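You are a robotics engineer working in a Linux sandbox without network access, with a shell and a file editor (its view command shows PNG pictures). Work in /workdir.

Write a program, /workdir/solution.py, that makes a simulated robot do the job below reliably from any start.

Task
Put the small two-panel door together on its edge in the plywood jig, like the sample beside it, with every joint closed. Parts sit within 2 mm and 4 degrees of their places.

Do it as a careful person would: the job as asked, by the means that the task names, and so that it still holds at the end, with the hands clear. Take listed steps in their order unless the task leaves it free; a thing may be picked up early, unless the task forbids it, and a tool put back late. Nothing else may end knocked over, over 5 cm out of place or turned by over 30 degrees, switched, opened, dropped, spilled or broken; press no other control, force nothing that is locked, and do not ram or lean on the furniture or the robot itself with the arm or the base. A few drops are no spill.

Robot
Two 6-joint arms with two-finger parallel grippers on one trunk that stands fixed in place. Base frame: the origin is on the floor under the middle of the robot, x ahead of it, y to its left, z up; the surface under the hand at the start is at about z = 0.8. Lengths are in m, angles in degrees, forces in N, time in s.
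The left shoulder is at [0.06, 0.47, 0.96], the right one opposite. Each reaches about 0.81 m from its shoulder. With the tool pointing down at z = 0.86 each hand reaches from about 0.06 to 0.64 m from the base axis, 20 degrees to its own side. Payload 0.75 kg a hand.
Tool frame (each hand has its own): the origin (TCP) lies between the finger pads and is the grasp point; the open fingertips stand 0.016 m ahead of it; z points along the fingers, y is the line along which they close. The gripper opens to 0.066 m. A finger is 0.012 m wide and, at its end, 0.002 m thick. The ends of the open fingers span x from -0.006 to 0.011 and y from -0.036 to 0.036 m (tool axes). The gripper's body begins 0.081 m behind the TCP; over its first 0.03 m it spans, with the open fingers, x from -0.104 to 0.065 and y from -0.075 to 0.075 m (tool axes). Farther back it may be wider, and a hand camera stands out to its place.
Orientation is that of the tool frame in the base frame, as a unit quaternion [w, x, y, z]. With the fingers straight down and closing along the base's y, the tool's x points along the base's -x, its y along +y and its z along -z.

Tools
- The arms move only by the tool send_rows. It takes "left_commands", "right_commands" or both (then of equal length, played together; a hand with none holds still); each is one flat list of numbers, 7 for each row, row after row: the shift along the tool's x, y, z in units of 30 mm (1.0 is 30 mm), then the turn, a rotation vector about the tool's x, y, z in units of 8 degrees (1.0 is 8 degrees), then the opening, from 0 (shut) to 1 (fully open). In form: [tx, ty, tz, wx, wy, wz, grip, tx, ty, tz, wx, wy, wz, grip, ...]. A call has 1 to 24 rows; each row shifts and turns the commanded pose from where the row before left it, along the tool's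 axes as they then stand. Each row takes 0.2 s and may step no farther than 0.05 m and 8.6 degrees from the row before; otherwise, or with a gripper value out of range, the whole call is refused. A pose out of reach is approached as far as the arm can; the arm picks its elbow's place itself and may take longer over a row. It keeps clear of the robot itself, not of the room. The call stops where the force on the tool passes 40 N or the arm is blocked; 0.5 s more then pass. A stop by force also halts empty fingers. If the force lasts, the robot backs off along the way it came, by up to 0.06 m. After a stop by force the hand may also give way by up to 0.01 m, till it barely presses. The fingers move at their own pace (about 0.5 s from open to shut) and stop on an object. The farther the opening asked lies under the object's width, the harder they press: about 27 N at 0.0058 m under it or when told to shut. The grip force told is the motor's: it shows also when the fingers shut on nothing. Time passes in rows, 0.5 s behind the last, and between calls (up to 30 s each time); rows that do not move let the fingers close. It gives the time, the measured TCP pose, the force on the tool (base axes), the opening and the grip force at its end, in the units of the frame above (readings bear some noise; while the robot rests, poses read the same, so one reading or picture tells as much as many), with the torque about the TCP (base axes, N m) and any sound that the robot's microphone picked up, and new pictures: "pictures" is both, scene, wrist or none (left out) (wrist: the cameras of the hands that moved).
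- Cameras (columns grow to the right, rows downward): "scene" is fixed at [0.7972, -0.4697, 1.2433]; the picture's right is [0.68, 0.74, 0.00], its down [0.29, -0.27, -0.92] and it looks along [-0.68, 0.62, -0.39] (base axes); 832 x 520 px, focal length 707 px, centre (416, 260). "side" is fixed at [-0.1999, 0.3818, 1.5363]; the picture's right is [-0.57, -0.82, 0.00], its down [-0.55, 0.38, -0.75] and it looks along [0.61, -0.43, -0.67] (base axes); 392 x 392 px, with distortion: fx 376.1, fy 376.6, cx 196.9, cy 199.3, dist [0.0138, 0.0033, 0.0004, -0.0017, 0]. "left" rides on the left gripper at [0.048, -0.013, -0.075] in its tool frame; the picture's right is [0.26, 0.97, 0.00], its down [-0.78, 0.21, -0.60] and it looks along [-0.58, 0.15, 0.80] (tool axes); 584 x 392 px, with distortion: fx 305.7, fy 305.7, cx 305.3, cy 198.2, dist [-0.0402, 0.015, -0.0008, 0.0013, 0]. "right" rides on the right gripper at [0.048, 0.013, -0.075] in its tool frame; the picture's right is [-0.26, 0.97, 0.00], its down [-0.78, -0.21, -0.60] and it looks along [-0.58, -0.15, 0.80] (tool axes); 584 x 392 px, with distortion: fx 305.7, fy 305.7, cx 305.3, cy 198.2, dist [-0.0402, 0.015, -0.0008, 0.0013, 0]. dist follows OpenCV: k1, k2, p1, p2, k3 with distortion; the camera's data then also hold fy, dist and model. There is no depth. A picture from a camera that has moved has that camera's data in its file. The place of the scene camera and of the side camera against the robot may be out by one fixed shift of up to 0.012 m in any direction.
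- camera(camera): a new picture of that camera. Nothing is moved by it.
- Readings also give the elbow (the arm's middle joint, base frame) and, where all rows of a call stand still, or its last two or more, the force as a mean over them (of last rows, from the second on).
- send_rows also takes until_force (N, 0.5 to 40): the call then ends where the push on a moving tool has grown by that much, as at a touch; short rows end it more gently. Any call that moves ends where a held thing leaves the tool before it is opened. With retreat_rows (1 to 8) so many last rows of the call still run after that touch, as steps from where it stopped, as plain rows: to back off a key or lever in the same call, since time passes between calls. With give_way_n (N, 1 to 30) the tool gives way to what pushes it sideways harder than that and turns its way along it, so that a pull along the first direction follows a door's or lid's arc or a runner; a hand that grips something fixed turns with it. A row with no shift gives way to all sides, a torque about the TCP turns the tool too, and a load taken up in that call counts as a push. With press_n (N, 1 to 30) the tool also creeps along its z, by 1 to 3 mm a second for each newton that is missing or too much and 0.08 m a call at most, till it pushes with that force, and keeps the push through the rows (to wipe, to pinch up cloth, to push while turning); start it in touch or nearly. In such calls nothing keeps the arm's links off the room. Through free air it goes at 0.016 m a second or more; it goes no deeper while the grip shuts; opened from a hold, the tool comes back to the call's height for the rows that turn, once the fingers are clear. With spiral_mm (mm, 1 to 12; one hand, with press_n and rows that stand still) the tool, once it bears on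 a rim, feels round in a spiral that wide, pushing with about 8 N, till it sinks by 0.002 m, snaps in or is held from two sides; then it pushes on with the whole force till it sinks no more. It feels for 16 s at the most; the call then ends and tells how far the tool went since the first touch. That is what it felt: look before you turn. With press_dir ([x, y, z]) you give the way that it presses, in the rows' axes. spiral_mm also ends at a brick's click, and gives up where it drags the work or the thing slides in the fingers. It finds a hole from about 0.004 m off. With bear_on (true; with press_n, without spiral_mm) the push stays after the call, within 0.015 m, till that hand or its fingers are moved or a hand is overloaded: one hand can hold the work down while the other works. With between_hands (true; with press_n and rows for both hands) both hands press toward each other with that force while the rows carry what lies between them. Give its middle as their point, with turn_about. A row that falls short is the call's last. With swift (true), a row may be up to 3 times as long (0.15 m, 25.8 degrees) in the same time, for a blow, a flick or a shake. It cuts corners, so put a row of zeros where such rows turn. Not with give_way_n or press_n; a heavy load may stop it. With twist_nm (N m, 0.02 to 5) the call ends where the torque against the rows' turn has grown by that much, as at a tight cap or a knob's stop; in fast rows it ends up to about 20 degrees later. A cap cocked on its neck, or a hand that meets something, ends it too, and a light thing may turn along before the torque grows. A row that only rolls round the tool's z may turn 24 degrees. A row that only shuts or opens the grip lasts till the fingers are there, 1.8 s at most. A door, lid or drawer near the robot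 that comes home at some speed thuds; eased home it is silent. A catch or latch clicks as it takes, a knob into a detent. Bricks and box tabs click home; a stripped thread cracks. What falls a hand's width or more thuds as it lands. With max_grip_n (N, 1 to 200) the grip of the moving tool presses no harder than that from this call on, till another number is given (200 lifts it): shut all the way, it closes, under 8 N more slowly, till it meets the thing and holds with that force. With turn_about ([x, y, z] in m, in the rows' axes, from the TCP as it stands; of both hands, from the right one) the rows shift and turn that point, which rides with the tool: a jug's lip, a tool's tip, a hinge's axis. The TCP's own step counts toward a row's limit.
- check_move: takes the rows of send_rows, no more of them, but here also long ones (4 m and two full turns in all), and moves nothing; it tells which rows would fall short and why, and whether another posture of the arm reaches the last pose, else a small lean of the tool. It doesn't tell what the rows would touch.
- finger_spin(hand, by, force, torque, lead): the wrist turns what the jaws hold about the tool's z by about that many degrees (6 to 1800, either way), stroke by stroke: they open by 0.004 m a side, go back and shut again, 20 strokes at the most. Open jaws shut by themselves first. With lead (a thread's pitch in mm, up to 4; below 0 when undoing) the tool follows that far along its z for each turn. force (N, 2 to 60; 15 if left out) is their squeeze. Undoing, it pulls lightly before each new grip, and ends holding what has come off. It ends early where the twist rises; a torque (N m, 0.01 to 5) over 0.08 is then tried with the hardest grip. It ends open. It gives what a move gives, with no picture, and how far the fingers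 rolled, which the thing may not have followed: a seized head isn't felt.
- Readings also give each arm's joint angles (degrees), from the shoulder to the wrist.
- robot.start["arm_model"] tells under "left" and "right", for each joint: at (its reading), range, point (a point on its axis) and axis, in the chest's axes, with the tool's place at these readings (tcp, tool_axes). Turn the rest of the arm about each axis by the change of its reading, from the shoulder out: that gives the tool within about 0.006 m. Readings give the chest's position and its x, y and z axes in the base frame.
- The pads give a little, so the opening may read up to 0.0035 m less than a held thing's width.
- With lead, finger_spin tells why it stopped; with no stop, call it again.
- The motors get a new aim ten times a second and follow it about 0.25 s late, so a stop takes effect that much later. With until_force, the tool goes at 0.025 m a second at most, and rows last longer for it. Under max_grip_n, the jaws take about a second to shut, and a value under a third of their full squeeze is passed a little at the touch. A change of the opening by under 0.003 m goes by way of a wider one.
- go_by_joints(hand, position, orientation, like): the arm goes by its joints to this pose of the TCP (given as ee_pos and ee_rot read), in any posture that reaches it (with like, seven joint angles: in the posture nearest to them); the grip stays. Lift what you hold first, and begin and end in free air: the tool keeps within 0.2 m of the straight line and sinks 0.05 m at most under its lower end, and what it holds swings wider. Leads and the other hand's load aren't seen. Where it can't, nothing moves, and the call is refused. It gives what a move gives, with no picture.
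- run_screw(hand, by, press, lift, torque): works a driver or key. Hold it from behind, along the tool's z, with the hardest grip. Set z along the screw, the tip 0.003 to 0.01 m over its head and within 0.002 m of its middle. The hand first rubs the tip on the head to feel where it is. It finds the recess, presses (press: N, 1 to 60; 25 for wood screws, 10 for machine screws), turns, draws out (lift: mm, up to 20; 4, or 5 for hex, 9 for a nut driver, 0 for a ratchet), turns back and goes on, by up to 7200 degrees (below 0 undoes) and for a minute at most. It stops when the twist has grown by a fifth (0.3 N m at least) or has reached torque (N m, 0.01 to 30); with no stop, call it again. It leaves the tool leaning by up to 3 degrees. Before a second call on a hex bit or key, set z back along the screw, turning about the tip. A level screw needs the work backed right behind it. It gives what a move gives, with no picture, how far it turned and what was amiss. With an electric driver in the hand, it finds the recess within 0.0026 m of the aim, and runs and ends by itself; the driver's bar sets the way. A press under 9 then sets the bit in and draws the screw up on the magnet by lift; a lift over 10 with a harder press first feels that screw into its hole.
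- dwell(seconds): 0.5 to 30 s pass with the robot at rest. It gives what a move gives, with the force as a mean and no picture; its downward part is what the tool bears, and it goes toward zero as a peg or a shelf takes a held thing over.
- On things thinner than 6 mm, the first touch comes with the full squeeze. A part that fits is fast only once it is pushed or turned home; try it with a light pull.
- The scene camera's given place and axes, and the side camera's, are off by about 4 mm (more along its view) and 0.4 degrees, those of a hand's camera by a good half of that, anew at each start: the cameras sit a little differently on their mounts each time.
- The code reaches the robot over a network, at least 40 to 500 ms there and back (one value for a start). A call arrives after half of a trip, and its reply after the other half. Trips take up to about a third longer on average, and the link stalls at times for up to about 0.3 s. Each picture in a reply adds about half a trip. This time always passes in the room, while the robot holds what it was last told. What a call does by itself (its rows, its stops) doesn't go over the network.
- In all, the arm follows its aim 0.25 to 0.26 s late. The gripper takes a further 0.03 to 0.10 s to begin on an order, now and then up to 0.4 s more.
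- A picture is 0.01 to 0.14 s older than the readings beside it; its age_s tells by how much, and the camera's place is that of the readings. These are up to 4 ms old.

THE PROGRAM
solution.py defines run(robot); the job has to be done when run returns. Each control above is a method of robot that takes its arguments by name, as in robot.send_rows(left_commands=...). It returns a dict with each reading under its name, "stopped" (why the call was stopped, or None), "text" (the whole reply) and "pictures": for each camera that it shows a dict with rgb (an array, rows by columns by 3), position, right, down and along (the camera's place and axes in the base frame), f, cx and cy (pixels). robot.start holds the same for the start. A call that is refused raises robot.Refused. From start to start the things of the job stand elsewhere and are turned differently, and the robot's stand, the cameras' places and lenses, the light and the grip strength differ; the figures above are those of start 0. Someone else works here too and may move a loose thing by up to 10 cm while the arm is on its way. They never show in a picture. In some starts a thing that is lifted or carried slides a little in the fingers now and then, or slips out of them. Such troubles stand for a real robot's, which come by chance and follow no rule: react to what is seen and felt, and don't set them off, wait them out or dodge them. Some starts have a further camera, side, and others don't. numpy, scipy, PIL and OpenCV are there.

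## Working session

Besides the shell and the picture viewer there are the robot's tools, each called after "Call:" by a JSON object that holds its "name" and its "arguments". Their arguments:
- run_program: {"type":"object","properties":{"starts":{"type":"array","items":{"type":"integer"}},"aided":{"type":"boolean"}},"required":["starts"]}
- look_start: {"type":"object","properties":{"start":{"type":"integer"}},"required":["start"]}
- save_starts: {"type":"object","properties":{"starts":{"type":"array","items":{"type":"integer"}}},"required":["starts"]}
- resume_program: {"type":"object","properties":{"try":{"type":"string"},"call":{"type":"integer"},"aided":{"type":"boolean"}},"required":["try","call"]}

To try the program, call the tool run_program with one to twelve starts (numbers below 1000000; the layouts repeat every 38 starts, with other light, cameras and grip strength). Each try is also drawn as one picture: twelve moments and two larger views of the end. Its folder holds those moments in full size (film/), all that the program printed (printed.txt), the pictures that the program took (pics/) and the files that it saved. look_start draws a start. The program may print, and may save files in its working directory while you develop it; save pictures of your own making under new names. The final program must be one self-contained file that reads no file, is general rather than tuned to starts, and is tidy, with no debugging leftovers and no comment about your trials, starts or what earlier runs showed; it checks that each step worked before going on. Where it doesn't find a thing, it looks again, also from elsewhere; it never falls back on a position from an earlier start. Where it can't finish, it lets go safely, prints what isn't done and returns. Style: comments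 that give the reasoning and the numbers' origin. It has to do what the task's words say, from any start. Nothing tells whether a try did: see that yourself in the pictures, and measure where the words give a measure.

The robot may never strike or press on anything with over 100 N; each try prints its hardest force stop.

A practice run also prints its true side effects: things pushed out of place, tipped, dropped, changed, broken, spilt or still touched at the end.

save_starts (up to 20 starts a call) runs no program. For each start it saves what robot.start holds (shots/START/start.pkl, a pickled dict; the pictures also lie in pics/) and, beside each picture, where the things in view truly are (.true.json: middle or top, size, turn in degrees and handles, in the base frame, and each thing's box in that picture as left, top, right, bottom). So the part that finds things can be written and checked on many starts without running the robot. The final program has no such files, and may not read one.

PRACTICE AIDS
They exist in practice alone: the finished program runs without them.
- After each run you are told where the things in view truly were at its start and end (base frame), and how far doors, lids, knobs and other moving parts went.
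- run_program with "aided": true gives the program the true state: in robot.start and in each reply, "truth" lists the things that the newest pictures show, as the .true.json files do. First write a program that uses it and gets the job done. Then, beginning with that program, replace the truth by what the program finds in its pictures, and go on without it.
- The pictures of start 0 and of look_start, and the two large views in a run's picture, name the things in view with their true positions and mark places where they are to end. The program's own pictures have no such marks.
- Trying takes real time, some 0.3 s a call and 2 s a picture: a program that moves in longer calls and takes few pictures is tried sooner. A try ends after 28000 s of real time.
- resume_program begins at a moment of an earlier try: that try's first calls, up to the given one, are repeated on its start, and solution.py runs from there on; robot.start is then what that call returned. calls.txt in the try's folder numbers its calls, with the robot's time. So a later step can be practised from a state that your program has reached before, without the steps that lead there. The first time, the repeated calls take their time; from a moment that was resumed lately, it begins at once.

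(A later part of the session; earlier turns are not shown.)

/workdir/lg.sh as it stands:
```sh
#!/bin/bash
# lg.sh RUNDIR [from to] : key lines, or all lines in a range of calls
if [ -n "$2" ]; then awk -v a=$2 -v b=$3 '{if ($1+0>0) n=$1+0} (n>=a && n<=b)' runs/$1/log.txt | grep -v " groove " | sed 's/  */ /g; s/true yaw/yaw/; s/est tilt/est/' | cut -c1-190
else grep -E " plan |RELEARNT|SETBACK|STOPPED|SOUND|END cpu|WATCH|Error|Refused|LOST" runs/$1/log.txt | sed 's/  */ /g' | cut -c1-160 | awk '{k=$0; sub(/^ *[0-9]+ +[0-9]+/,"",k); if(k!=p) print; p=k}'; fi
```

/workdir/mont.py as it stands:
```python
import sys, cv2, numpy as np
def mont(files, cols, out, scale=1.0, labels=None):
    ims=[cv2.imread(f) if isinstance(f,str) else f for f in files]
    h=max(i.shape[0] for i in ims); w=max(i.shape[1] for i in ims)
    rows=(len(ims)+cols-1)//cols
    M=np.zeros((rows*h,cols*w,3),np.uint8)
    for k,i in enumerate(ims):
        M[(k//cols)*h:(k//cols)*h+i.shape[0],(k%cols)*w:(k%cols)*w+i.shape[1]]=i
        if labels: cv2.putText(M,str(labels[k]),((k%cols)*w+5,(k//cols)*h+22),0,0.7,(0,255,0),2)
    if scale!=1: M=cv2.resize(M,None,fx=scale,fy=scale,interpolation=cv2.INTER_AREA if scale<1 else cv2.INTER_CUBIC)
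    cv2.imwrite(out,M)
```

Call:
{"name": "run_program", "arguments": {"starts": [142,145,147,1000,1001,1002,1003,1004,1005,1006,1007,1008], "aided": true}}

```text
start 142: the program ran to its end; ended at 530 s after 183 calls; force stops 0; side effects: none; picture: runs/024_start142/film.png
truly, at the start (base frame, m): door stile middle [0.399, 0.039, 0.817], turned 93.0 degrees; end rail middle [0.532, -0.051, 0.809], turned 1.0 degrees; end rail middle [0.412, -0.255, 0.809], turned 78.0 degrees; cross rail middle [0.287, -0.282, 0.809], turned 95.0 degrees; raised panel middle [0.332, 0.32, 0.861], turned -90.0 degrees; raised panel middle [0.388, 0.32, 0.861], turned -90.0 degrees; door stile middle [0.338, 0.007, 0.817], turned -95.0 degrees; sample door middle [0.495, 0.37, 0.897], turned -90.0 degrees
truly, at the end (base frame, m): door stile middle [0.45, 0.07, 0.829], turned -90.0 degrees; end rail middle [0.451, 0.182, 0.897], turned -90.0 degrees; end rail middle [0.451, -0.043, 0.897], turned 90.0 degrees; cross rail middle [0.451, 0.07, 0.897], turned 90.0 degrees; raised panel middle [0.451, 0.126, 0.896], turned 90.0 degrees; raised panel middle [0.451, 0.013, 0.896], turned 90.0 degrees; door stile middle [0.451, 0.07, 0.964], turned -90.0 degrees; sample door middle [0.495, 0.37, 0.897], turned -90.0 degrees; new maple spindle middle [0.42, -0.755, 0.851], turned -90.0 degrees
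The door is together.

start 145: the program ran to its end; ended at 681 s after 221 calls; force stops 0; side effects: none; picture: runs/024_start145/film.png
truly, at the start (base frame, m): door stile middle [0.383, 0.014, 0.817], turned -77.0 degrees; end rail middle [0.508, 0.07, 0.809], turned -176.0 degrees; end rail middle [0.392, -0.303, 0.809], turned 79.0 degrees; cross rail middle [0.466, -0.273, 0.816], turned -168.0 degrees; raised panel middle [0.332, 0.32, 0.861], turned -90.0 degrees; raised panel middle [0.388, 0.32, 0.861], turned -90.0 degrees; door stile middle [0.31, 0.0, 0.817], turned -92.0 degrees; sample door middle [0.495, 0.37, 0.897], turned -90.0 degrees; paper-wrapped board middle [0.752, 0.162, 0.815], turned -90.0 degrees
truly, at the end (base frame, m): door stile middle [0.45, 0.07, 0.829], turned -90.0 degrees; end rail middle [0.45, -0.042, 0.897], turned 90.0 degrees; end rail middle [0.449, 0.183, 0.897], turned -90.0 degrees; cross rail middle [0.45, 0.07, 0.897], turned 90.0 degrees; raised panel middle [0.45, 0.127, 0.896], turned 90.0 degrees; raised panel middle [0.45, 0.014, 0.896], turned 90.0 degrees; door stile middle [0.45, 0.07, 0.964], turned -90.0 degrees; sample door middle [0.495, 0.37, 0.897], turned -90.0 degrees; new maple spindle middle [0.42, -0.755, 0.851], turned -90.0 degrees
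Setback: the right arm was stopped (stopped in row 9 (right hand): the held thing left the tool; the commanded pose is now the measured one).
Setback: the right arm was stopped (stopped in row 9 (right hand): the held thing left the tool; the commanded pose is now the measured one).
The door is together.

start 147: the program ran to its end; ended at 577 s after 198 calls; force stops 0; side effects: none; picture: runs/024_start147/film.png
truly, at the start (base frame, m): door stile middle [0.349, 0.005, 0.817], turned -92.0 degrees; end rail middle [0.457, -0.336, 0.809], turned 117.0 degrees; end rail middle [0.467, -0.218, 0.809], turned 179.0 degrees; cross rail middle [0.276, -0.196, 0.817], turned -85.0 degrees; raised panel middle [0.282, 0.22, 0.861], turned -90.0 degrees; raised panel middle [0.338, 0.22, 0.861], turned -90.0 degrees; door stile middle [0.275, -0.036, 0.817], turned -84.0 degrees; sample door middle [0.445, 0.27, 0.897], turned -90.0 degrees; paper-wrapped board middle [0.702, 0.062, 0.815], turned -90.0 degrees; small pigeonhole drawer middle [0.74, -0.151, 0.857], turned -1.0 degrees
truly, at the end (base frame, m): door stile middle [0.4, -0.03, 0.829], turned 90.0 degrees; end rail middle [0.4, -0.143, 0.897], turned 90.0 degrees; end rail middle [0.4, 0.082, 0.897], turned -90.0 degrees; cross rail middle [0.4, -0.03, 0.897], turned 90.0 degrees; raised panel middle [0.4, 0.026, 0.896], turned -90.0 degrees; raised panel middle [0.4, -0.087, 0.896], turned -90.0 degrees; door stile middle [0.4, -0.031, 0.964], turned -90.0 degrees; sample door middle [0.445, 0.27, 0.897], turned -90.0 degrees; dyed maple slat middle [0.557, -0.546, 0.828], turned -89.0 degrees
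Setback: the rail has moved.
The door is together.

start 1000: the program ran to its end; ended at 652 s after 193 calls; force stops 0; side effects: none; picture: runs/024_start1000/film.png
truly, at the start (base frame, m): door stile middle [0.342, 0.007, 0.817], turned -97.0 degrees; end rail middle [0.42, -0.397, 0.809], turned -14.0 degrees; end rail middle [0.376, -0.382, 0.809], turned 156.0 degrees; cross rail middle [0.297, -0.375, 0.809], turned -180.0 degrees; raised panel middle [0.282, 0.22, 0.861], turned -90.0 degrees; raised panel middle [0.338, 0.22, 0.861], turned -90.0 degrees; door stile middle [0.279, 0.008, 0.817], turned -94.0 degrees; sample door middle [0.445, 0.27, 0.897], turned -90.0 degrees; paper-wrapped board middle [0.702, 0.062, 0.815], turned -90.0 degrees; small pigeonhole drawer middle [0.75, 0.09, 0.857], turned -178.0 degrees
truly, at the end (base frame, m): door stile middle [0.4, -0.03, 0.829], turned -90.0 degrees; end rail middle [0.4, -0.142, 0.897], turned 90.0 degrees; end rail middle [0.4, 0.083, 0.897], turned -90.0 degrees; cross rail middle [0.4, -0.03, 0.897], turned -90.0 degrees; raised panel middle [0.329, 0.028, 0.818], turned 0.0 degrees; raised panel middle [0.4, 0.025, 0.896], turned 90.0 degrees; door stile middle [0.275, 0.013, 0.817], turned -90.0 degrees; sample door middle [0.445, 0.27, 0.897], turned -90.0 degrees; dyed maple slat middle [0.559, -0.545, 0.828], turned -90.0 degrees
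Setback: dropped on purpose.
Setback: no hand gets at the panel.
Setback: no hand gets at the panel.
Setback: no hand gets at the panel.
Setback: no hand gets at the panel.
Not done; not in place: right panel, top stile.

start 1001: the program ran to its end; ended at 853 s after 261 calls; force stops 3, the hardest at 46 N; side effects: none; picture: runs/024_start1001/film.png
truly, at the start (base frame, m): door stile middle [0.345, -0.025, 0.817], turned -88.0 degrees; end rail middle [0.268, -0.216, 0.82], turned -77.0 degrees; end rail middle [0.235, -0.162, 0.809], turned 162.0 degrees; cross rail middle [0.406, -0.328, 0.809], turned -75.0 degrees; raised panel middle [0.282, 0.22, 0.861], turned -90.0 degrees; raised panel middle [0.338, 0.22, 0.861], turned -90.0 degrees; door stile middle [0.293, -0.051, 0.817], turned -89.0 degrees; sample door middle [0.445, 0.27, 0.897], turned -90.0 degrees; paper-wrapped board middle [0.702, 0.062, 0.815], turned -90.0 degrees; small pigeonhole drawer middle [0.75, 0.09, 0.857], turned -178.0 degrees; small pigeonhole drawer middle [0.74, -0.151, 0.857], turned -1.0 degrees
truly, at the end (base frame, m): door stile middle [0.4, -0.029, 0.829], turned -90.0 degrees; end rail middle [0.4, -0.142, 0.897], turned 90.0 degrees; end rail middle [0.4, 0.083, 0.897], turned -90.0 degrees; cross rail middle [0.4, -0.03, 0.897], turned 90.0 degrees; raised panel middle [0.4, 0.027, 0.896], turned -90.0 degrees; raised panel middle [0.308, -0.001, 0.806], turned -91.0 degrees; door stile middle [0.359, -0.389, 0.809], turned -9.0 degrees; sample door middle [0.445, 0.27, 0.897], turned -90.0 degrees; dyed maple slat middle [0.56, -0.545, 0.828], turned -89.0 degrees
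Setback: the right arm was stopped (stopped in row 9 (right hand): the held thing left the tool; the commanded pose is now the measured one).
Setback: the right arm was stopped (stopped in row 9 (right hand): the held thing left the tool; the commanded pose is now the measured one).
Setback: dropped on purpose.
Setback: the panel has moved.
Setback: the left arm was stopped (stopped in row 11 (left hand): the force on the tool passed its limit at 46 N (the readings are from after the stop); the commanded pose is now the measured one).
Setback: the panel is not where it was.
Setback: the left arm was stopped (stopped in row 11 (left hand): the force on the tool passed its limit at 40 N (the readings are from after the stop); the commanded pose is now the measured one).
Not done; not in place: right panel, top stile.

start 1002: the program ran to its end; ended at 840 s after 280 calls; force stops 0; side effects: none; picture: runs/024_start1002/film.png
truly, at the start (base frame, m): door stile middle [0.373, -0.085, 0.817], turned -95.0 degrees; end rail middle [0.34, -0.189, 0.817], turned 173.0 degrees; end rail middle [0.456, -0.402, 0.809], turned -64.0 degrees; cross rail middle [0.401, -0.257, 0.809], turned 100.0 degrees; raised panel middle [0.332, 0.17, 0.861], turned -90.0 degrees; raised panel middle [0.388, 0.17, 0.861], turned -90.0 degrees; door stile middle [0.304, -0.098, 0.817], turned -90.0 degrees; sample door middle [0.495, 0.22, 0.897], turned -90.0 degrees; dyed maple slat middle [0.61, -0.595, 0.828], turned -89.0 degrees; small pigeonhole drawer middle [0.79, -0.201, 0.857], turned -1.0 degrees
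truly, at the end (base frame, m): door stile middle [0.45, -0.08, 0.829], turned 90.0 degrees; end rail middle [0.451, 0.033, 0.897], turned -90.0 degrees; end rail middle [0.45, -0.193, 0.897], turned 90.0 degrees; cross rail middle [0.451, -0.08, 0.897], turned -90.0 degrees; raised panel middle [0.371, 0.048, 0.818], turned -90.0 degrees; raised panel middle [0.45, -0.135, 0.896], turned -90.0 degrees; door stile middle [0.304, -0.098, 0.817], turned -90.0 degrees; sample door middle [0.495, 0.22, 0.897], turned -90.0 degrees
Setback: the right arm was stopped (stopped in row 8 (right hand): the held thing left the tool; the commanded pose is now the measured one).
Setback: dropped on purpose.
Setback: no hand gets at the panel.
Setback: no hand gets at the panel.
Setback: no hand gets at the panel.
Setback: no hand gets at the panel.
Not done; not in place: left panel, top stile.

start 1003: the program ran to its end; ended at 1004 s after 285 calls; force stops 0; side effects: none; picture: runs/024_start1003/film.png
truly, at the start (base frame, m): door stile middle [0.343, 0.059, 0.817], turned -84.0 degrees; end rail middle [0.292, -0.294, 0.809], turned 105.0 degrees; end rail middle [0.472, 0.133, 0.815], turned -10.0 degrees; cross rail middle [0.461, 0.023, 0.809], turned -12.0 degrees; raised panel middle [0.282, 0.32, 0.861], turned -90.0 degrees; raised panel middle [0.338, 0.32, 0.861], turned -90.0 degrees; door stile middle [0.263, 0.113, 0.817], turned -78.0 degrees; sample door middle [0.445, 0.37, 0.897], turned -90.0 degrees
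truly, at the end (base frame, m): door stile middle [0.4, 0.07, 0.829], turned -90.0 degrees; end rail middle [0.4, 0.183, 0.897], turned -90.0 degrees; end rail middle [0.4, -0.042, 0.897], turned 90.0 degrees; cross rail middle [0.4, 0.07, 0.897], turned -90.0 degrees; raised panel middle [0.4, 0.126, 0.896], turned -90.0 degrees; raised panel middle [0.4, 0.014, 0.896], turned 90.0 degrees; door stile middle [0.4, 0.07, 0.964], turned 90.0 degrees; sample door middle [0.445, 0.37, 0.897], turned -90.0 degrees; new maple spindle middle [0.37, -0.755, 0.851], turned -90.0 degrees; dyed maple slat middle [0.559, -0.445, 0.828], turned -90.0 degrees; brass finial middle [0.4, -0.862, 0.927], turned -90.0 degrees
Setback: the left arm was stopped (stopped in row 9 (left hand): the held thing left the tool; the commanded pose is now the measured one).
Setback: the left arm was stopped (stopped in row 5 (left hand): the held thing left the tool; the commanded pose is now the measured one).
Setback: dropped on purpose.
Setback: the panel is not where it was.
The door is together.

start 1004: the program ran to its end; ended at 910 s after 257 calls; force stops 0; side effects: none; picture: runs/024_start1004/film.png
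truly, at the start (base frame, m): door stile middle [0.365, -0.061, 0.817], turned -95.0 degrees; end rail middle [0.416, -0.25, 0.809], turned 79.0 degrees; end rail middle [0.511, -0.138, 0.809], turned -178.0 degrees; cross rail middle [0.518, -0.277, 0.809], turned 2.0 degrees; raised panel middle [0.332, 0.17, 0.861], turned -90.0 degrees; raised panel middle [0.388, 0.17, 0.861], turned -90.0 degrees; door stile middle [0.31, -0.153, 0.817], turned -86.0 degrees; sample door middle [0.495, 0.22, 0.897], turned -90.0 degrees
truly, at the end (base frame, m): door stile middle [0.45, -0.08, 0.829], turned -90.0 degrees; end rail middle [0.45, -0.192, 0.897], turned 91.0 degrees; end rail middle [0.45, 0.032, 0.897], turned -90.0 degrees; cross rail middle [0.45, -0.08, 0.897], turned 90.0 degrees; raised panel middle [0.166, -0.126, 0.052], turned 60.0 degrees; raised panel middle [0.45, -0.025, 0.896], turned -90.0 degrees; door stile middle [0.31, -0.153, 0.817], turned -86.0 degrees; sample door middle [0.495, 0.22, 0.897], turned -90.0 degrees
Setback: dropped on purpose.
Setback: the panel did not come up as it should.
Setback: no right panel is to be found.
Setback: no hand gets at the panel.
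Setback: no right panel is to be found.
Not done; not in place: right panel, top stile.

start 1005: the program ran to its end; ended at 646 s after 197 calls; force stops 0; side effects: none; picture: runs/024_start1005/film.png
truly, at the start (base frame, m): door stile middle [0.361, 0.027, 0.817], turned -88.0 degrees; end rail middle [0.376, -0.348, 0.809], turned -106.0 degrees; end rail middle [0.39, -0.153, 0.809], turned 81.0 degrees; cross rail middle [0.506, 0.001, 0.817], turned -167.0 degrees; raised panel middle [0.332, 0.27, 0.861], turned -90.0 degrees; raised panel middle [0.388, 0.27, 0.861], turned -90.0 degrees; door stile middle [0.298, 0.055, 0.817], turned -99.0 degrees; sample door middle [0.495, 0.32, 0.897], turned -90.0 degrees
truly, at the end (base frame, m): door stile middle [0.45, 0.02, 0.829], turned -90.0 degrees; end rail middle [0.45, -0.093, 0.897], turned 91.0 degrees; end rail middle [0.45, 0.132, 0.897], turned -90.0 degrees; cross rail middle [0.45, 0.019, 0.897], turned -90.0 degrees; raised panel middle [0.45, 0.075, 0.896], turned -90.0 degrees; raised panel middle [0.416, 0.278, 0.842], turned -99.0 degrees; door stile middle [0.298, 0.055, 0.817], turned -99.0 degrees; sample door middle [0.495, 0.32, 0.897], turned -90.0 degrees; new maple spindle middle [0.42, -0.805, 0.851], turned -90.0 degrees
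Setback: dropped on purpose.
Setback: no hand gets at the panel.
Setback: no hand gets at the panel.
Setback: no hand gets at the panel.
Setback: no hand gets at the panel.
Not done; not in place: right panel, top stile.

start 1006: the program ran to its end; ended at 996 s after 251 calls; force stops 0; side effects: none; picture: runs/024_start1006/film.png
truly, at the start (base frame, m): door stile middle [0.305, -0.056, 0.817], turned -92.0 degrees; end rail middle [0.499, -0.271, 0.838], turned 82.0 degrees; end rail middle [0.407, -0.329, 0.809], turned 80.0 degrees; cross rail middle [0.257, -0.415, 0.809], turned -169.0 degrees; raised panel middle [0.282, 0.22, 0.861], turned -90.0 degrees; raised panel middle [0.338, 0.22, 0.861], turned -90.0 degrees; door stile middle [0.23, -0.029, 0.817], turned -92.0 degrees; sample door middle [0.445, 0.27, 0.897], turned -90.0 degrees
truly, at the end (base frame, m): door stile middle [0.4, -0.03, 0.829], turned -90.0 degrees; end rail middle [0.401, -0.142, 0.897], turned 90.0 degrees; end rail middle [0.4, 0.083, 0.897], turned -90.0 degrees; cross rail middle [0.4, -0.029, 0.897], turned -90.0 degrees; raised panel middle [0.347, 0.364, 0.806], turned 106.0 degrees; raised panel middle [0.4, 0.026, 0.896], turned -90.0 degrees; door stile middle [0.23, -0.029, 0.817], turned -92.0 degrees; sample door middle [0.445, 0.27, 0.897], turned -90.0 degrees; dyed maple slat middle [0.56, -0.545, 0.828], turned -90.0 degrees
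Setback: the right arm was stopped (stopped in row 9 (right hand): the held thing left the tool; the commanded pose is now the measured one).
Setback: dropped on purpose.
Setback: no right panel is to be found.
Setback: the panel is not where it was.
Setback: no hand gets at the panel.
Setback: no hand gets at the panel.
Not done; not in place: right panel, top stile.

start 1007: the program ran to its end; ended at 660 s after 204 calls; force stops 0; side effects: none; picture: runs/024_start1007/film.png
truly, at the start (base frame, m): door stile middle [0.33, 0.06, 0.817], turned -81.0 degrees; end rail middle [0.297, -0.16, 0.822], turned 96.0 degrees; end rail middle [0.311, -0.279, 0.809], turned 69.0 degrees; cross rail middle [0.272, -0.329, 0.809], turned 55.0 degrees; raised panel middle [0.282, 0.27, 0.861], turned -90.0 degrees; raised panel middle [0.338, 0.27, 0.861], turned -90.0 degrees; door stile middle [0.247, -0.064, 0.817], turned -100.0 degrees; sample door middle [0.445, 0.32, 0.897], turned -90.0 degrees; small pigeonhole drawer middle [0.74, -0.101, 0.857], turned -1.0 degrees
truly, at the end (base frame, m): door stile middle [0.4, 0.019, 0.829], turned -90.0 degrees; end rail middle [0.4, 0.132, 0.897], turned -90.0 degrees; end rail middle [0.4, -0.093, 0.897], turned 90.0 degrees; cross rail middle [0.4, 0.019, 0.897], turned 91.0 degrees; raised panel middle [0.4, 0.075, 0.896], turned 90.0 degrees; raised panel middle [0.286, 0.146, 0.806], turned 89.0 degrees; door stile middle [0.247, -0.064, 0.817], turned -100.0 degrees; sample door middle [0.445, 0.32, 0.897], turned -90.0 degrees; dyed maple slat middle [0.56, -0.495, 0.828], turned -89.0 degrees; new maple spindle middle [0.37, -0.805, 0.851], turned -90.0 degrees
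Setback: dropped on purpose.
Setback: the panel is not where it was.
Setback: no hand gets at the panel.
Setback: no hand gets at the panel.
Setback: no hand gets at the panel.
Not done; not in place: right panel, top stile.

start 1008: the program ran to its end; ended at 804 s after 233 calls; force stops 0; side effects: none; picture: runs/024_start1008/film.png
truly, at the start (base frame, m): door stile middle [0.324, -0.069, 0.817], turned -94.0 degrees; end rail middle [0.383, -0.38, 0.809], turned 70.0 degrees; end rail middle [0.323, -0.269, 0.826], turned 123.0 degrees; cross rail middle [0.244, -0.25, 0.809], turned -113.0 degrees; raised panel middle [0.282, 0.17, 0.861], turned -90.0 degrees; raised panel middle [0.338, 0.17, 0.861], turned -90.0 degrees; door stile middle [0.248, -0.047, 0.817], turned -100.0 degrees; sample door middle [0.445, 0.22, 0.897], turned -90.0 degrees; dyed maple slat middle [0.56, -0.595, 0.828], turned -89.0 degrees
truly, at the end (base frame, m): door stile middle [0.4, -0.079, 0.829], turned 90.0 degrees; end rail middle [0.4, -0.192, 0.897], turned 90.0 degrees; end rail middle [0.4, 0.033, 0.897], turned -90.0 degrees; cross rail middle [0.401, -0.079, 0.897], turned -90.0 degrees; raised panel middle [0.319, -0.053, 0.806], turned 179.0 degrees; raised panel middle [0.338, 0.17, 0.861], turned -90.0 degrees; door stile middle [0.245, -0.046, 0.817], turned -99.0 degrees; sample door middle [0.445, 0.22, 0.897], turned -90.0 degrees; dyed maple slat middle [0.56, -0.595, 0.828], turned -89.0 degrees
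Setback: dropped on purpose.
Setback: the panel is not where it was.
Setback: the panel is not where it was.
Setback: the panel is not where it was.
Setback: the panel is not where it was.
Not done; not in place: left panel, right panel, top stile.
```

```bash
cd /workdir; for r in 1000 1001 1002 1003 1004 1005 1006 1007 1008; do echo == $r; n=$(grep "plan DROP" runs/024_start$r/log.txt | awk '{print $1}'); ./lg.sh 024_start$r $n 400 | grep -E "plan|SETBACK|STOPPED|press|prised|candidate panel|grasp|track panel.*LOST" | cut -c1-170 | head -24; done
```

```text
== 1000
106 334 plan DROP [139.13 62.45 278.56] 
108 336 SETBACK dropped on purpose 
123 392 candidate panel 0.74 0 [332.78 224.72 861.04] 3.21 -6.2038345 True 
123 392 candidate panel 0.71 1.00 [324.49 32.16 817.67] -0.94 2.7837977 False 
123 392 plan left panel panel#38 1.16 left [] [] 
126 409 grasp panel#38 left [ 0.92 -0.71 -0.46] [-0.01 0.39 -0.92] [[ 0. 0. 39.]] 13.00 
149 466 plan right panel panel#39 inf None [] [] 
149 466 plan right panel panel#39 inf None [] [] 
149 466 SETBACK no hand gets at the panel 
167 539 plan right panel panel#39 inf None [] [] 
167 539 plan right panel panel#39 inf None [] [] 
167 539 SETBACK no hand gets at the panel 
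180 596 plan right panel panel#39 inf None [] [] 
180 596 plan right panel panel#39 inf None [] [] 
180 596 SETBACK no hand gets at the panel 
193 651 plan right panel panel#39 inf None [] [] 
193 651 plan right panel panel#39 inf None [] [] 
193 651 SETBACK no hand gets at the panel 
== 1001
163 489 plan DROP [ 76.98 89.14 294.23] 
165 491 SETBACK dropped on purpose 
179 542 candidate panel 0.75 1.00 [298.41 32.21 817.23] -1.16 11.910144 False 
179 542 plan right panel panel#38 inf None [] [] 
179 542 plan right panel panel#38 inf None [] [] 
183 562 grasp stile#34 right [0.05 0.34 0.77] [-0.01 -0. -1. ] [[ 0. -2. 0.]] 35.00 
190 579 plan prise panel#38 right 22.00 False [ 0.48 0.59 -0.65] 
192 590 SETBACK the panel has moved 
207 651 plan prise panel#38 right 19.00 True [-0.01 0.94 -0.35] 
211 666 STOPPED stopped in row 11 (left hand): the force on the tool passed its limit at 46 N (the readings are from after the stop); the commanded pose is now the measur
211 666 SETBACK the left arm was stopped (stopped in row 11 (left hand): the force on the tool passed its limit at 46 N (the readings are from after the stop); the comman
229 731 plan prise panel#38 right 19.00 True [ 0. 0.94 -0.35] 
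233 748 pressed [ 1.81 -3.92 -2.29] 
235 757 track panel#38 0.51 LOST col 1.00 at [54.45 92.59 12.97] rv [ -18.91 -117.69 -117.84] ERR [ 7.45 1.59 -3.03] yaw -90.0 tilt 90 est 90.0
235 757 SETBACK the panel is not where it was 
236 758 STOPPED stopped in row 2 (left hand): the force on the tool passed its limit at 40 N (the readings are from after the stop); the commanded pose is now the measure
253 823 track panel#38 0.28/0.46/0.39 LOST col 0.91 at [49.69 93.14 4.92] rv [ -10.28 -125.59 -124.53] ERR [12.69 0.14 -1.08] yaw -92.0 tilt 90 est 90.6
253 823 candidate panel 0.78 1.00 [305.45 5.66 806.34] -0.30 2.613753 False 
253 823 plan prise panel#38 right 19.00 True [ 0.03 0.94 -0.34] 
257 842 STOPPED stopped in row 11 (left hand): the force on the tool passed its limit at 40 N (the readings are from after the stop); the commanded pose is now the measur
257 842 SETBACK the left arm was stopped (stopped in row 11 (left hand): the force on the tool passed its limit at 40 N (the readings are from after the stop); the comman
== 1002
149 442 plan DROP [128.46 74.11 247.77] 
151 444 SETBACK dropped on purpose 
167 500 candidate panel 0.83 0 [389.24 166.81 861.33] 3.68 -6.377057 True 
167 500 candidate panel 0.76 1.00 [411.27 44.89 847.5 ] -0.47 2.724954 False 
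167 500 plan right panel panel#38 3.80 left [] [] 
170 515 grasp panel#38 left [-0.24 -0.71 1.4 ] [ 0.01 -0. -1. ] [[ 0. 0. 30.]] 13.00 
178 537 grasp panel#38 right [ 0.19 0.48 -0.01] [-0.01 0.96 0.29] [[ 0. 0. -30.]] 13.00 
233 659 plan left panel panel#39 inf None [] [] 
233 659 plan left panel panel#39 inf None [] [] 
233 659 SETBACK no hand gets at the panel 
250 725 track panel#39 0.22/0.20/0.38 LOST col 0.95 at [127.35 76.66 22.63] rv [-116.95 1.15 0.76] ERR [-0.65 -2.34 4.63] yaw -90.0 tilt 74 est 117.0
250 725 candidate panel 0.72 1.00 [371.79 44.75 817.58] -1.08 2.9165335 False 
250 725 plan left panel panel#39 inf None [] [] 
250 725 plan left panel panel#39 inf None [] [] 
250 725 SETBACK no hand gets at the panel 
266 787 plan left panel panel#39 inf None [] [] 
266 787 plan left panel panel#39 inf None [] [] 
266 787 SETBACK no hand gets at the panel 
280 840 plan left panel panel#39 inf None [] [] 
280 840 plan left panel panel#39 inf None [] [] 
280 840 SETBACK no hand gets at the panel 
== 1003
203 715 plan DROP [240.08 81.82 249.02] 
205 719 SETBACK dropped on purpose 
220 780 plan right panel panel#38 1.43 left [] [] 
221 790 track panel#38 0.49/0.50/0.51 LOST col 0.85 at [238.65 84.73 88.88] rv [127.13 1.03 127.18] ERR [12.65 3.73 -4.12] yaw -91.0 tilt 0 est 90.0
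221 790 SETBACK the panel is not where it was 
235 847 track panel#38 0.46/0.43/0.41 LOST col 0.91 at [237.9 84.6 90.68] rv [-126.19 -4.71 -126.35] ERR [11.9 3.6 -2.32] yaw -91.0 tilt 0 est 90.0
235 847 candidate panel 0.79 1.00 [316.65 295.49 893.52] 35.87 2.0321422 False 
235 847 plan right panel panel#38 0.79 left [] [] 
238 862 grasp panel#38 left [-0.63 -1.17 -0.65] [-0. 0.38 -0.93] [[-12. 0. 30.]] 13.00 
259 918 plan top stile stile#34 0.17 left [] [] 
266 945 grasp stile#34 left [-0.62 -0.36 0.53] [-0.03 0.13 -0.99] [[ 0. 0. -5.]] 18.00 
== 1004
119 374 plan DROP [223.28 114.54 140.33] 
121 377 SETBACK dropped on purpose 
138 442 candidate panel 0.83 0 [389.07 172.29 860.99] 3.26 -5.955299 True 
150 496 plan left panel panel#38 3.11 left [] [] 
153 517 grasp panel#38 left [-1.7 -0.43 -0.96] [-0. -0.71 -0.7 ] [[-12. 0. 39.]] 13.00 
160 531 SETBACK the panel did not come up as it should 
174 587 candidate panel 0.81 1.00 [388.67 172.99 861.44] 3.92 1.9723256 True 
186 640 candidate panel 0.76 0.80 [510.46 259.96 857.3 ] -1.74 -2.1465468 False 
186 640 plan left panel panel#39 3.04 left [] [] 
189 662 grasp panel#39 left [-0.21 -0.65 0.09] [-0. -0.7 -0.71] [[-12. 0. 39.]] 13.00 
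211 716 SETBACK no right panel is to be found 
229 791 plan right panel panel#38 inf None [] [] 
229 791 plan right panel panel#38 inf None [] [] 
229 791 SETBACK no hand gets at the panel 
245 857 track panel#38 0.36/0.50/0.50 LOST col 1.00 at [263.36 -37.72 94.41] rv [-117.06 -3.02 -134.49] ERR [208.36 -37.72 -1.59] yaw -90.0 tilt 0 est 82.1
257 910 SETBACK no right panel is to be found 
== 1005
142 433 plan DROP [265.75 38.27 246.25] 
144 436 SETBACK dropped on purpose 
158 489 candidate panel 0.86 0.99 [418.06 277.12 841.41] 26.54 2.5093966 False 
158 489 plan right panel panel#38 inf None [] [] 
158 489 plan right panel panel#38 inf None [] [] 
158 489 SETBACK no hand gets at the panel 
170 542 plan right panel panel#38 inf None [] [] 
170 542 plan right panel panel#38 inf None [] [] 
170 542 SETBACK no hand gets at the panel 
184 595 plan right panel panel#38 inf None [] [] 
184 595 plan right panel panel#38 inf None [] [] 
184 595 SETBACK no hand gets at the panel 
197 646 plan right panel panel#38 inf None [] [] 
197 646 plan right panel panel#38 inf None [] [] 
197 646 SETBACK no hand gets at the panel 
== 1006
122 440 plan DROP [300.89 70.23 243.8 ] 
124 443 SETBACK dropped on purpose 
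139 503 candidate panel 0.77 0 [339.8 218.55 861.55] 3.87 -6.051001 True 
139 503 candidate panel 0.56 1.00 [434.29 290.48 888.23] 30.59 -2.8467774 False 
151 560 plan left panel panel#38 1.24 left [] [] 
154 583 grasp panel#38 left [-0.64 0.41 0.06] [ 0. -0.38 -0.92] [[ 0. 0. 39.]] 13.00 
175 639 SETBACK no right panel is to be found 
205 773 candidate panel 0.63 0.84 [562.47 304.47 896.82] 48.64 19.978363 False 
205 773 plan right panel panel#39 3.69 left [] [] 
206 783 track panel#39 0.10 LOST col 0.41 at [ 336.49 -160.16 96.81] rv [-121.69 -12.07 125.91] ERR [ -57.51 -213.16 90.81] yaw 106.0 tilt 90 est 88.2
206 783 SETBACK the panel is not where it was 
223 858 track panel#39 0.15/0.15/0.12 LOST col 0.42 at [ 336.5 -159.83 95.9 ] rv [-122.25 -12.84 125.1 ] ERR [ -57.5 -212.83 89.9 ] yaw 106.0 tilt 90 est 88.9
223 858 candidate panel 0.57 0.99 [439.14 196.34 895.85] 47.62 -6.7080855 False 
235 918 plan right panel panel#39 inf None [] [] 
235 918 plan right panel panel#39 inf None [] [] 
235 918 SETBACK no hand gets at the panel 
251 995 track panel#39 0.37/0.38/0.36 LOST col 0.97 at [298.23 -26.64 45.62] rv [-3.45 93.02 -2.92] ERR [-95.77 -79.64 39.62] yaw 106.0 tilt 90 est 93.1
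251 995 candidate panel 0.57 1.00 [438.53 228.99 894.44] 47.86 -7.2373247 False 
251 995 plan right panel panel#39 inf None [] [] 
251 995 plan right panel panel#39 inf None [] [] 
251 995 SETBACK no hand gets at the panel 
== 1007
134 386 plan DROP [214.02 53.93 164.05] 
136 389 SETBACK dropped on purpose 
150 442 candidate panel 0.77 1.00 [281.48 238.51 842.6 ] 36.01 2.2126846 False 
150 442 plan prise panel#38 left 16.00 True [-0.36 -0.92 -0.17] 
154 462 pressed [ 0.75 -1.32 -25.73] 
156 469 track panel#38 0.29/0.26/0.37 LOST col 0.70 at [213.99 117.62 50.31] rv [ 19.94 107.93 -130.7 ] ERR [36.99 -2.38 -2.69] yaw 44.0 tilt 97 est 79.7
156 469 SETBACK the panel is not where it was 
176 544 track panel#38 0.25/0.26/0.28 LOST col 0.40 at [212.23 119.6 51. ] rv [ 21.52 115.68 -117.49] ERR [86.23 5.6 45. ] yaw 89.0 tilt 90 est 89.3
176 544 candidate panel 0.83 1.00 [284.76 146.66 806.02] -0.96 17.067135 False 
176 544 plan right panel panel#38 inf None [] [] 
176 544 plan right panel panel#38 inf None [] [] 
176 544 SETBACK no hand gets at the panel 
190 604 plan right panel panel#38 inf None [] [] 
190 604 plan right panel panel#38 inf None [] [] 
190 604 SETBACK no hand gets at the panel 
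204 660 plan right panel panel#38 inf None [] [] 
204 660 plan right panel panel#38 inf None [] [] 
204 660 SETBACK no hand gets at the panel 
== 1008
124 372 plan DROP [171.15 86.31 269.99] 
126 375 SETBACK dropped on purpose 
143 442 candidate panel 0.88 0 [336.04 173.11 861.22] 3.62 -5.863403 True 
143 442 candidate panel 0.77 1.00 [308.97 4.79 806.04] -0.85 2.3412733 False 
143 442 plan prise panel#39 right 19.00 True [ 0.15 0.93 -0.35] 
147 460 pressed [ 3.39 -7.21 -0.09] 
149 471 track panel#39 0.31 LOST col 0.97 at [84.37 92.23 16.58] rv [-78.15 89.01 -66.54] ERR [11.37 9.23 0.58] yaw 178.0 tilt 76 est 107.8
149 471 SETBACK the panel is not where it was 
169 547 track panel#39 0.24/0.42/0.51 LOST col 0.93 at [78.18 80.95 4.65] rv [-72.46 72.66 -66.84] ERR [13.18 -0.05 -1.35] yaw 180.0 tilt 90 est 94.5
169 547 candidate panel 0.86 0 [336.08 173.34 861.16] 3.50 -5.884617 True 
169 547 candidate panel 0.78 1.00 [318.48 -11.52 805.92] -0.91 2.5022626 False 
169 547 plan prise panel#39 right 19.00 True [-0. 0.94 -0.34] 
173 565 pressed [ 4.31 -5.05 0.14] 
175 574 track panel#39 0.35 LOST col 0.97 at [70.31 81.15 17.82] rv [82.29 81.41 58.04] ERR [10.31 1.15 1.82] yaw 180.0 tilt 76 est 107.9
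175 574 SETBACK the panel is not where it was 
195 647 plan prise panel#39 right 19.00 True [-0. 0.94 -0.35] 
199 664 pressed [ 2.19 -5.8 -0.27] 
201 674 track panel#39 0.40 LOST col 1.00 at [56.28 79.22 15.55] rv [83.7 84.69 60.96] ERR [11.28 -0.78 -0.45] yaw 180.0 tilt 76 est 109.9
201 674 SETBACK the panel is not where it was 
221 753 plan prise panel#39 right 19.00 True [-0. 0.94 -0.35] 
225 772 pressed [ 1.25 -7.55 -1.03] 
227 780 track panel#39 0.36 LOST col 1.00 at [43.43 80.81 16.55] rv [82.95 81. 59.51] ERR [10.43 0.81 0.55] yaw -180.0 tilt 76 est 107.7
227 780 SETBACK the panel is not where it was 
```

```bash
cd /workdir && python -c "
from mont import mont
import cv2,glob
ims=[];L=[]
for r in [1000,1001,1002,1005,1006,1007,1008,1004]:
    f=sorted(glob.glob(f'runs/024_start{r}/pics/*_scene.png'),key=lambda f:int(f.split('/')[-1].split('_')[0]))[-1]
    ims.append(cv2.resize(cv2.imread(f)[110:470,250:730],None,fx=1,fy=1)); L.append(r)
mont(ims,4,'v/a.png',1,L)"
```

```text
(no output)
```

View /workdir/v/a.png

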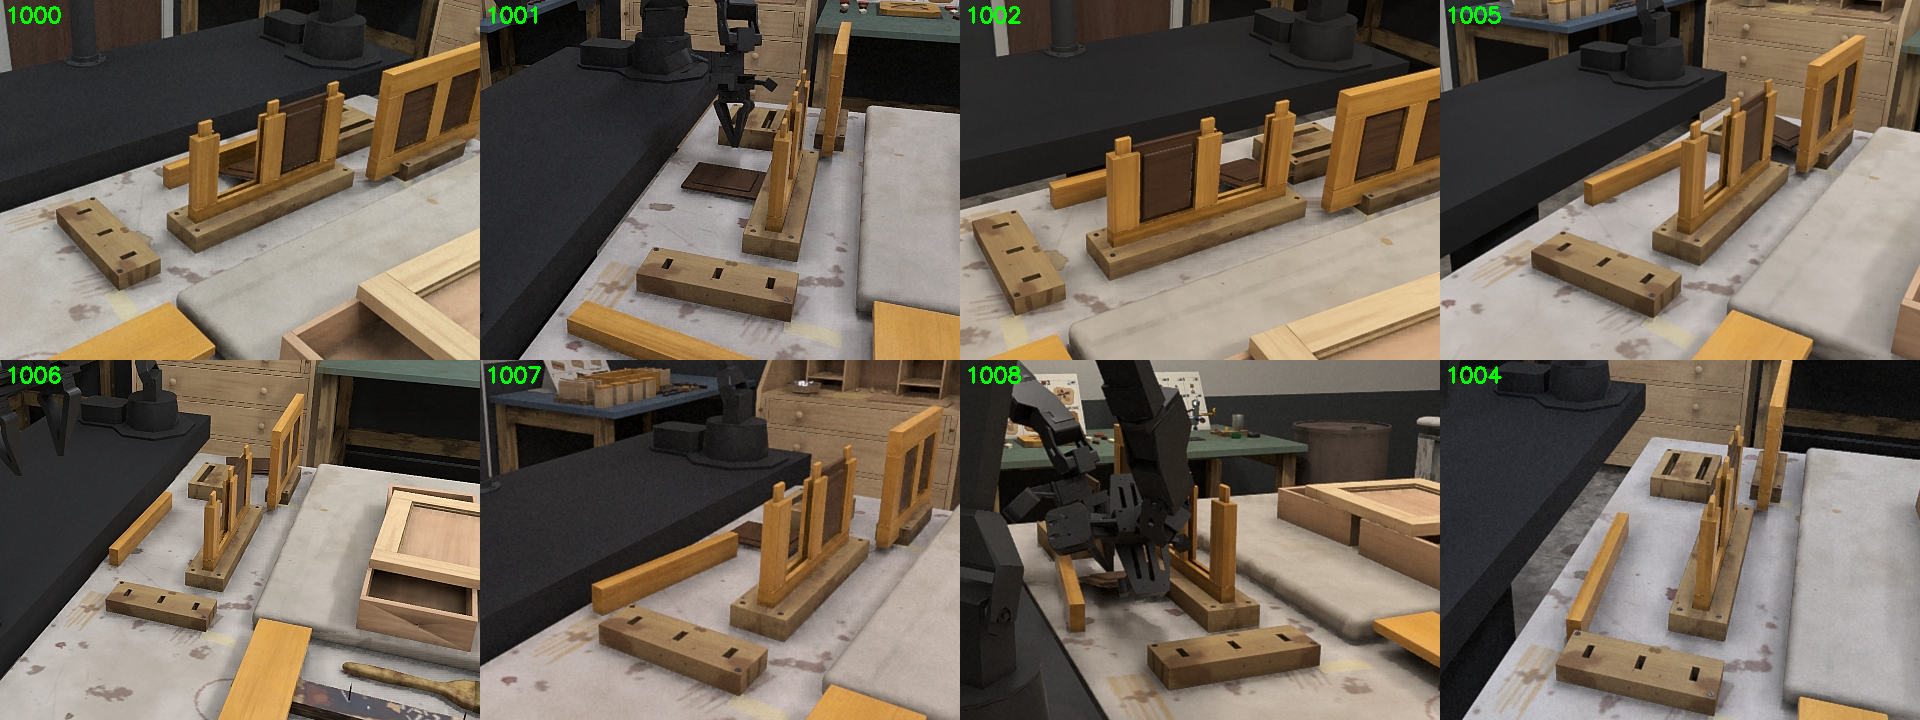

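```bash
cd /workdir; ls; ls runs | tail -30; wc -l src/*.py; cat dev_solution.py; cat solution.py | head -30
```

```text
__pycache__
build.py
crop.py
dev
dev_solution.py
ed.py
finalize.py
lg.sh
mont.py
pics
runs
shots
solution.py
solution_fallback1.py
src
src_bak_0300
src_bak_0440
src_bak_0515
src_bak_0640
start0
v
022_start65
022_start66
022_start67
022_start68
022_start69
022_start70
023_start104
023_start107
023_start109
023_start72
023_start73
023_start74
023_start75
023_start77
023_start78
023_start79
023_start80
023_start99
024_start1000
024_start1001
024_start1002
024_start1003
024_start1004
024_start1005
024_start1006
024_start1007
024_start1008
024_start142
024_start145
024_start147
   257 src/p1_geometry.py
    90 src/p2_body.py
   349 src/p3_belief.py
   200 src/p4_arm.py
   232 src/p5_cell.py
   106 src/p6_survey.py
   184 src/p7_detect.py
   271 src/p8_grasp.py
   354 src/p9_hands.py
   377 src/pa_job.py
  2420 total
import sys; sys.path.insert(0,'/workdir/dev')
import wrap
def run(robot): wrap.run(robot,1700)
import sys; sys.path.insert(0,'/workdir/dev')
import wrap
def run(robot):
    if wrap.start_number()>=1000: wrap.drop_panel(1+wrap.start_number()%2)
    wrap.run(robot,2400)
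```

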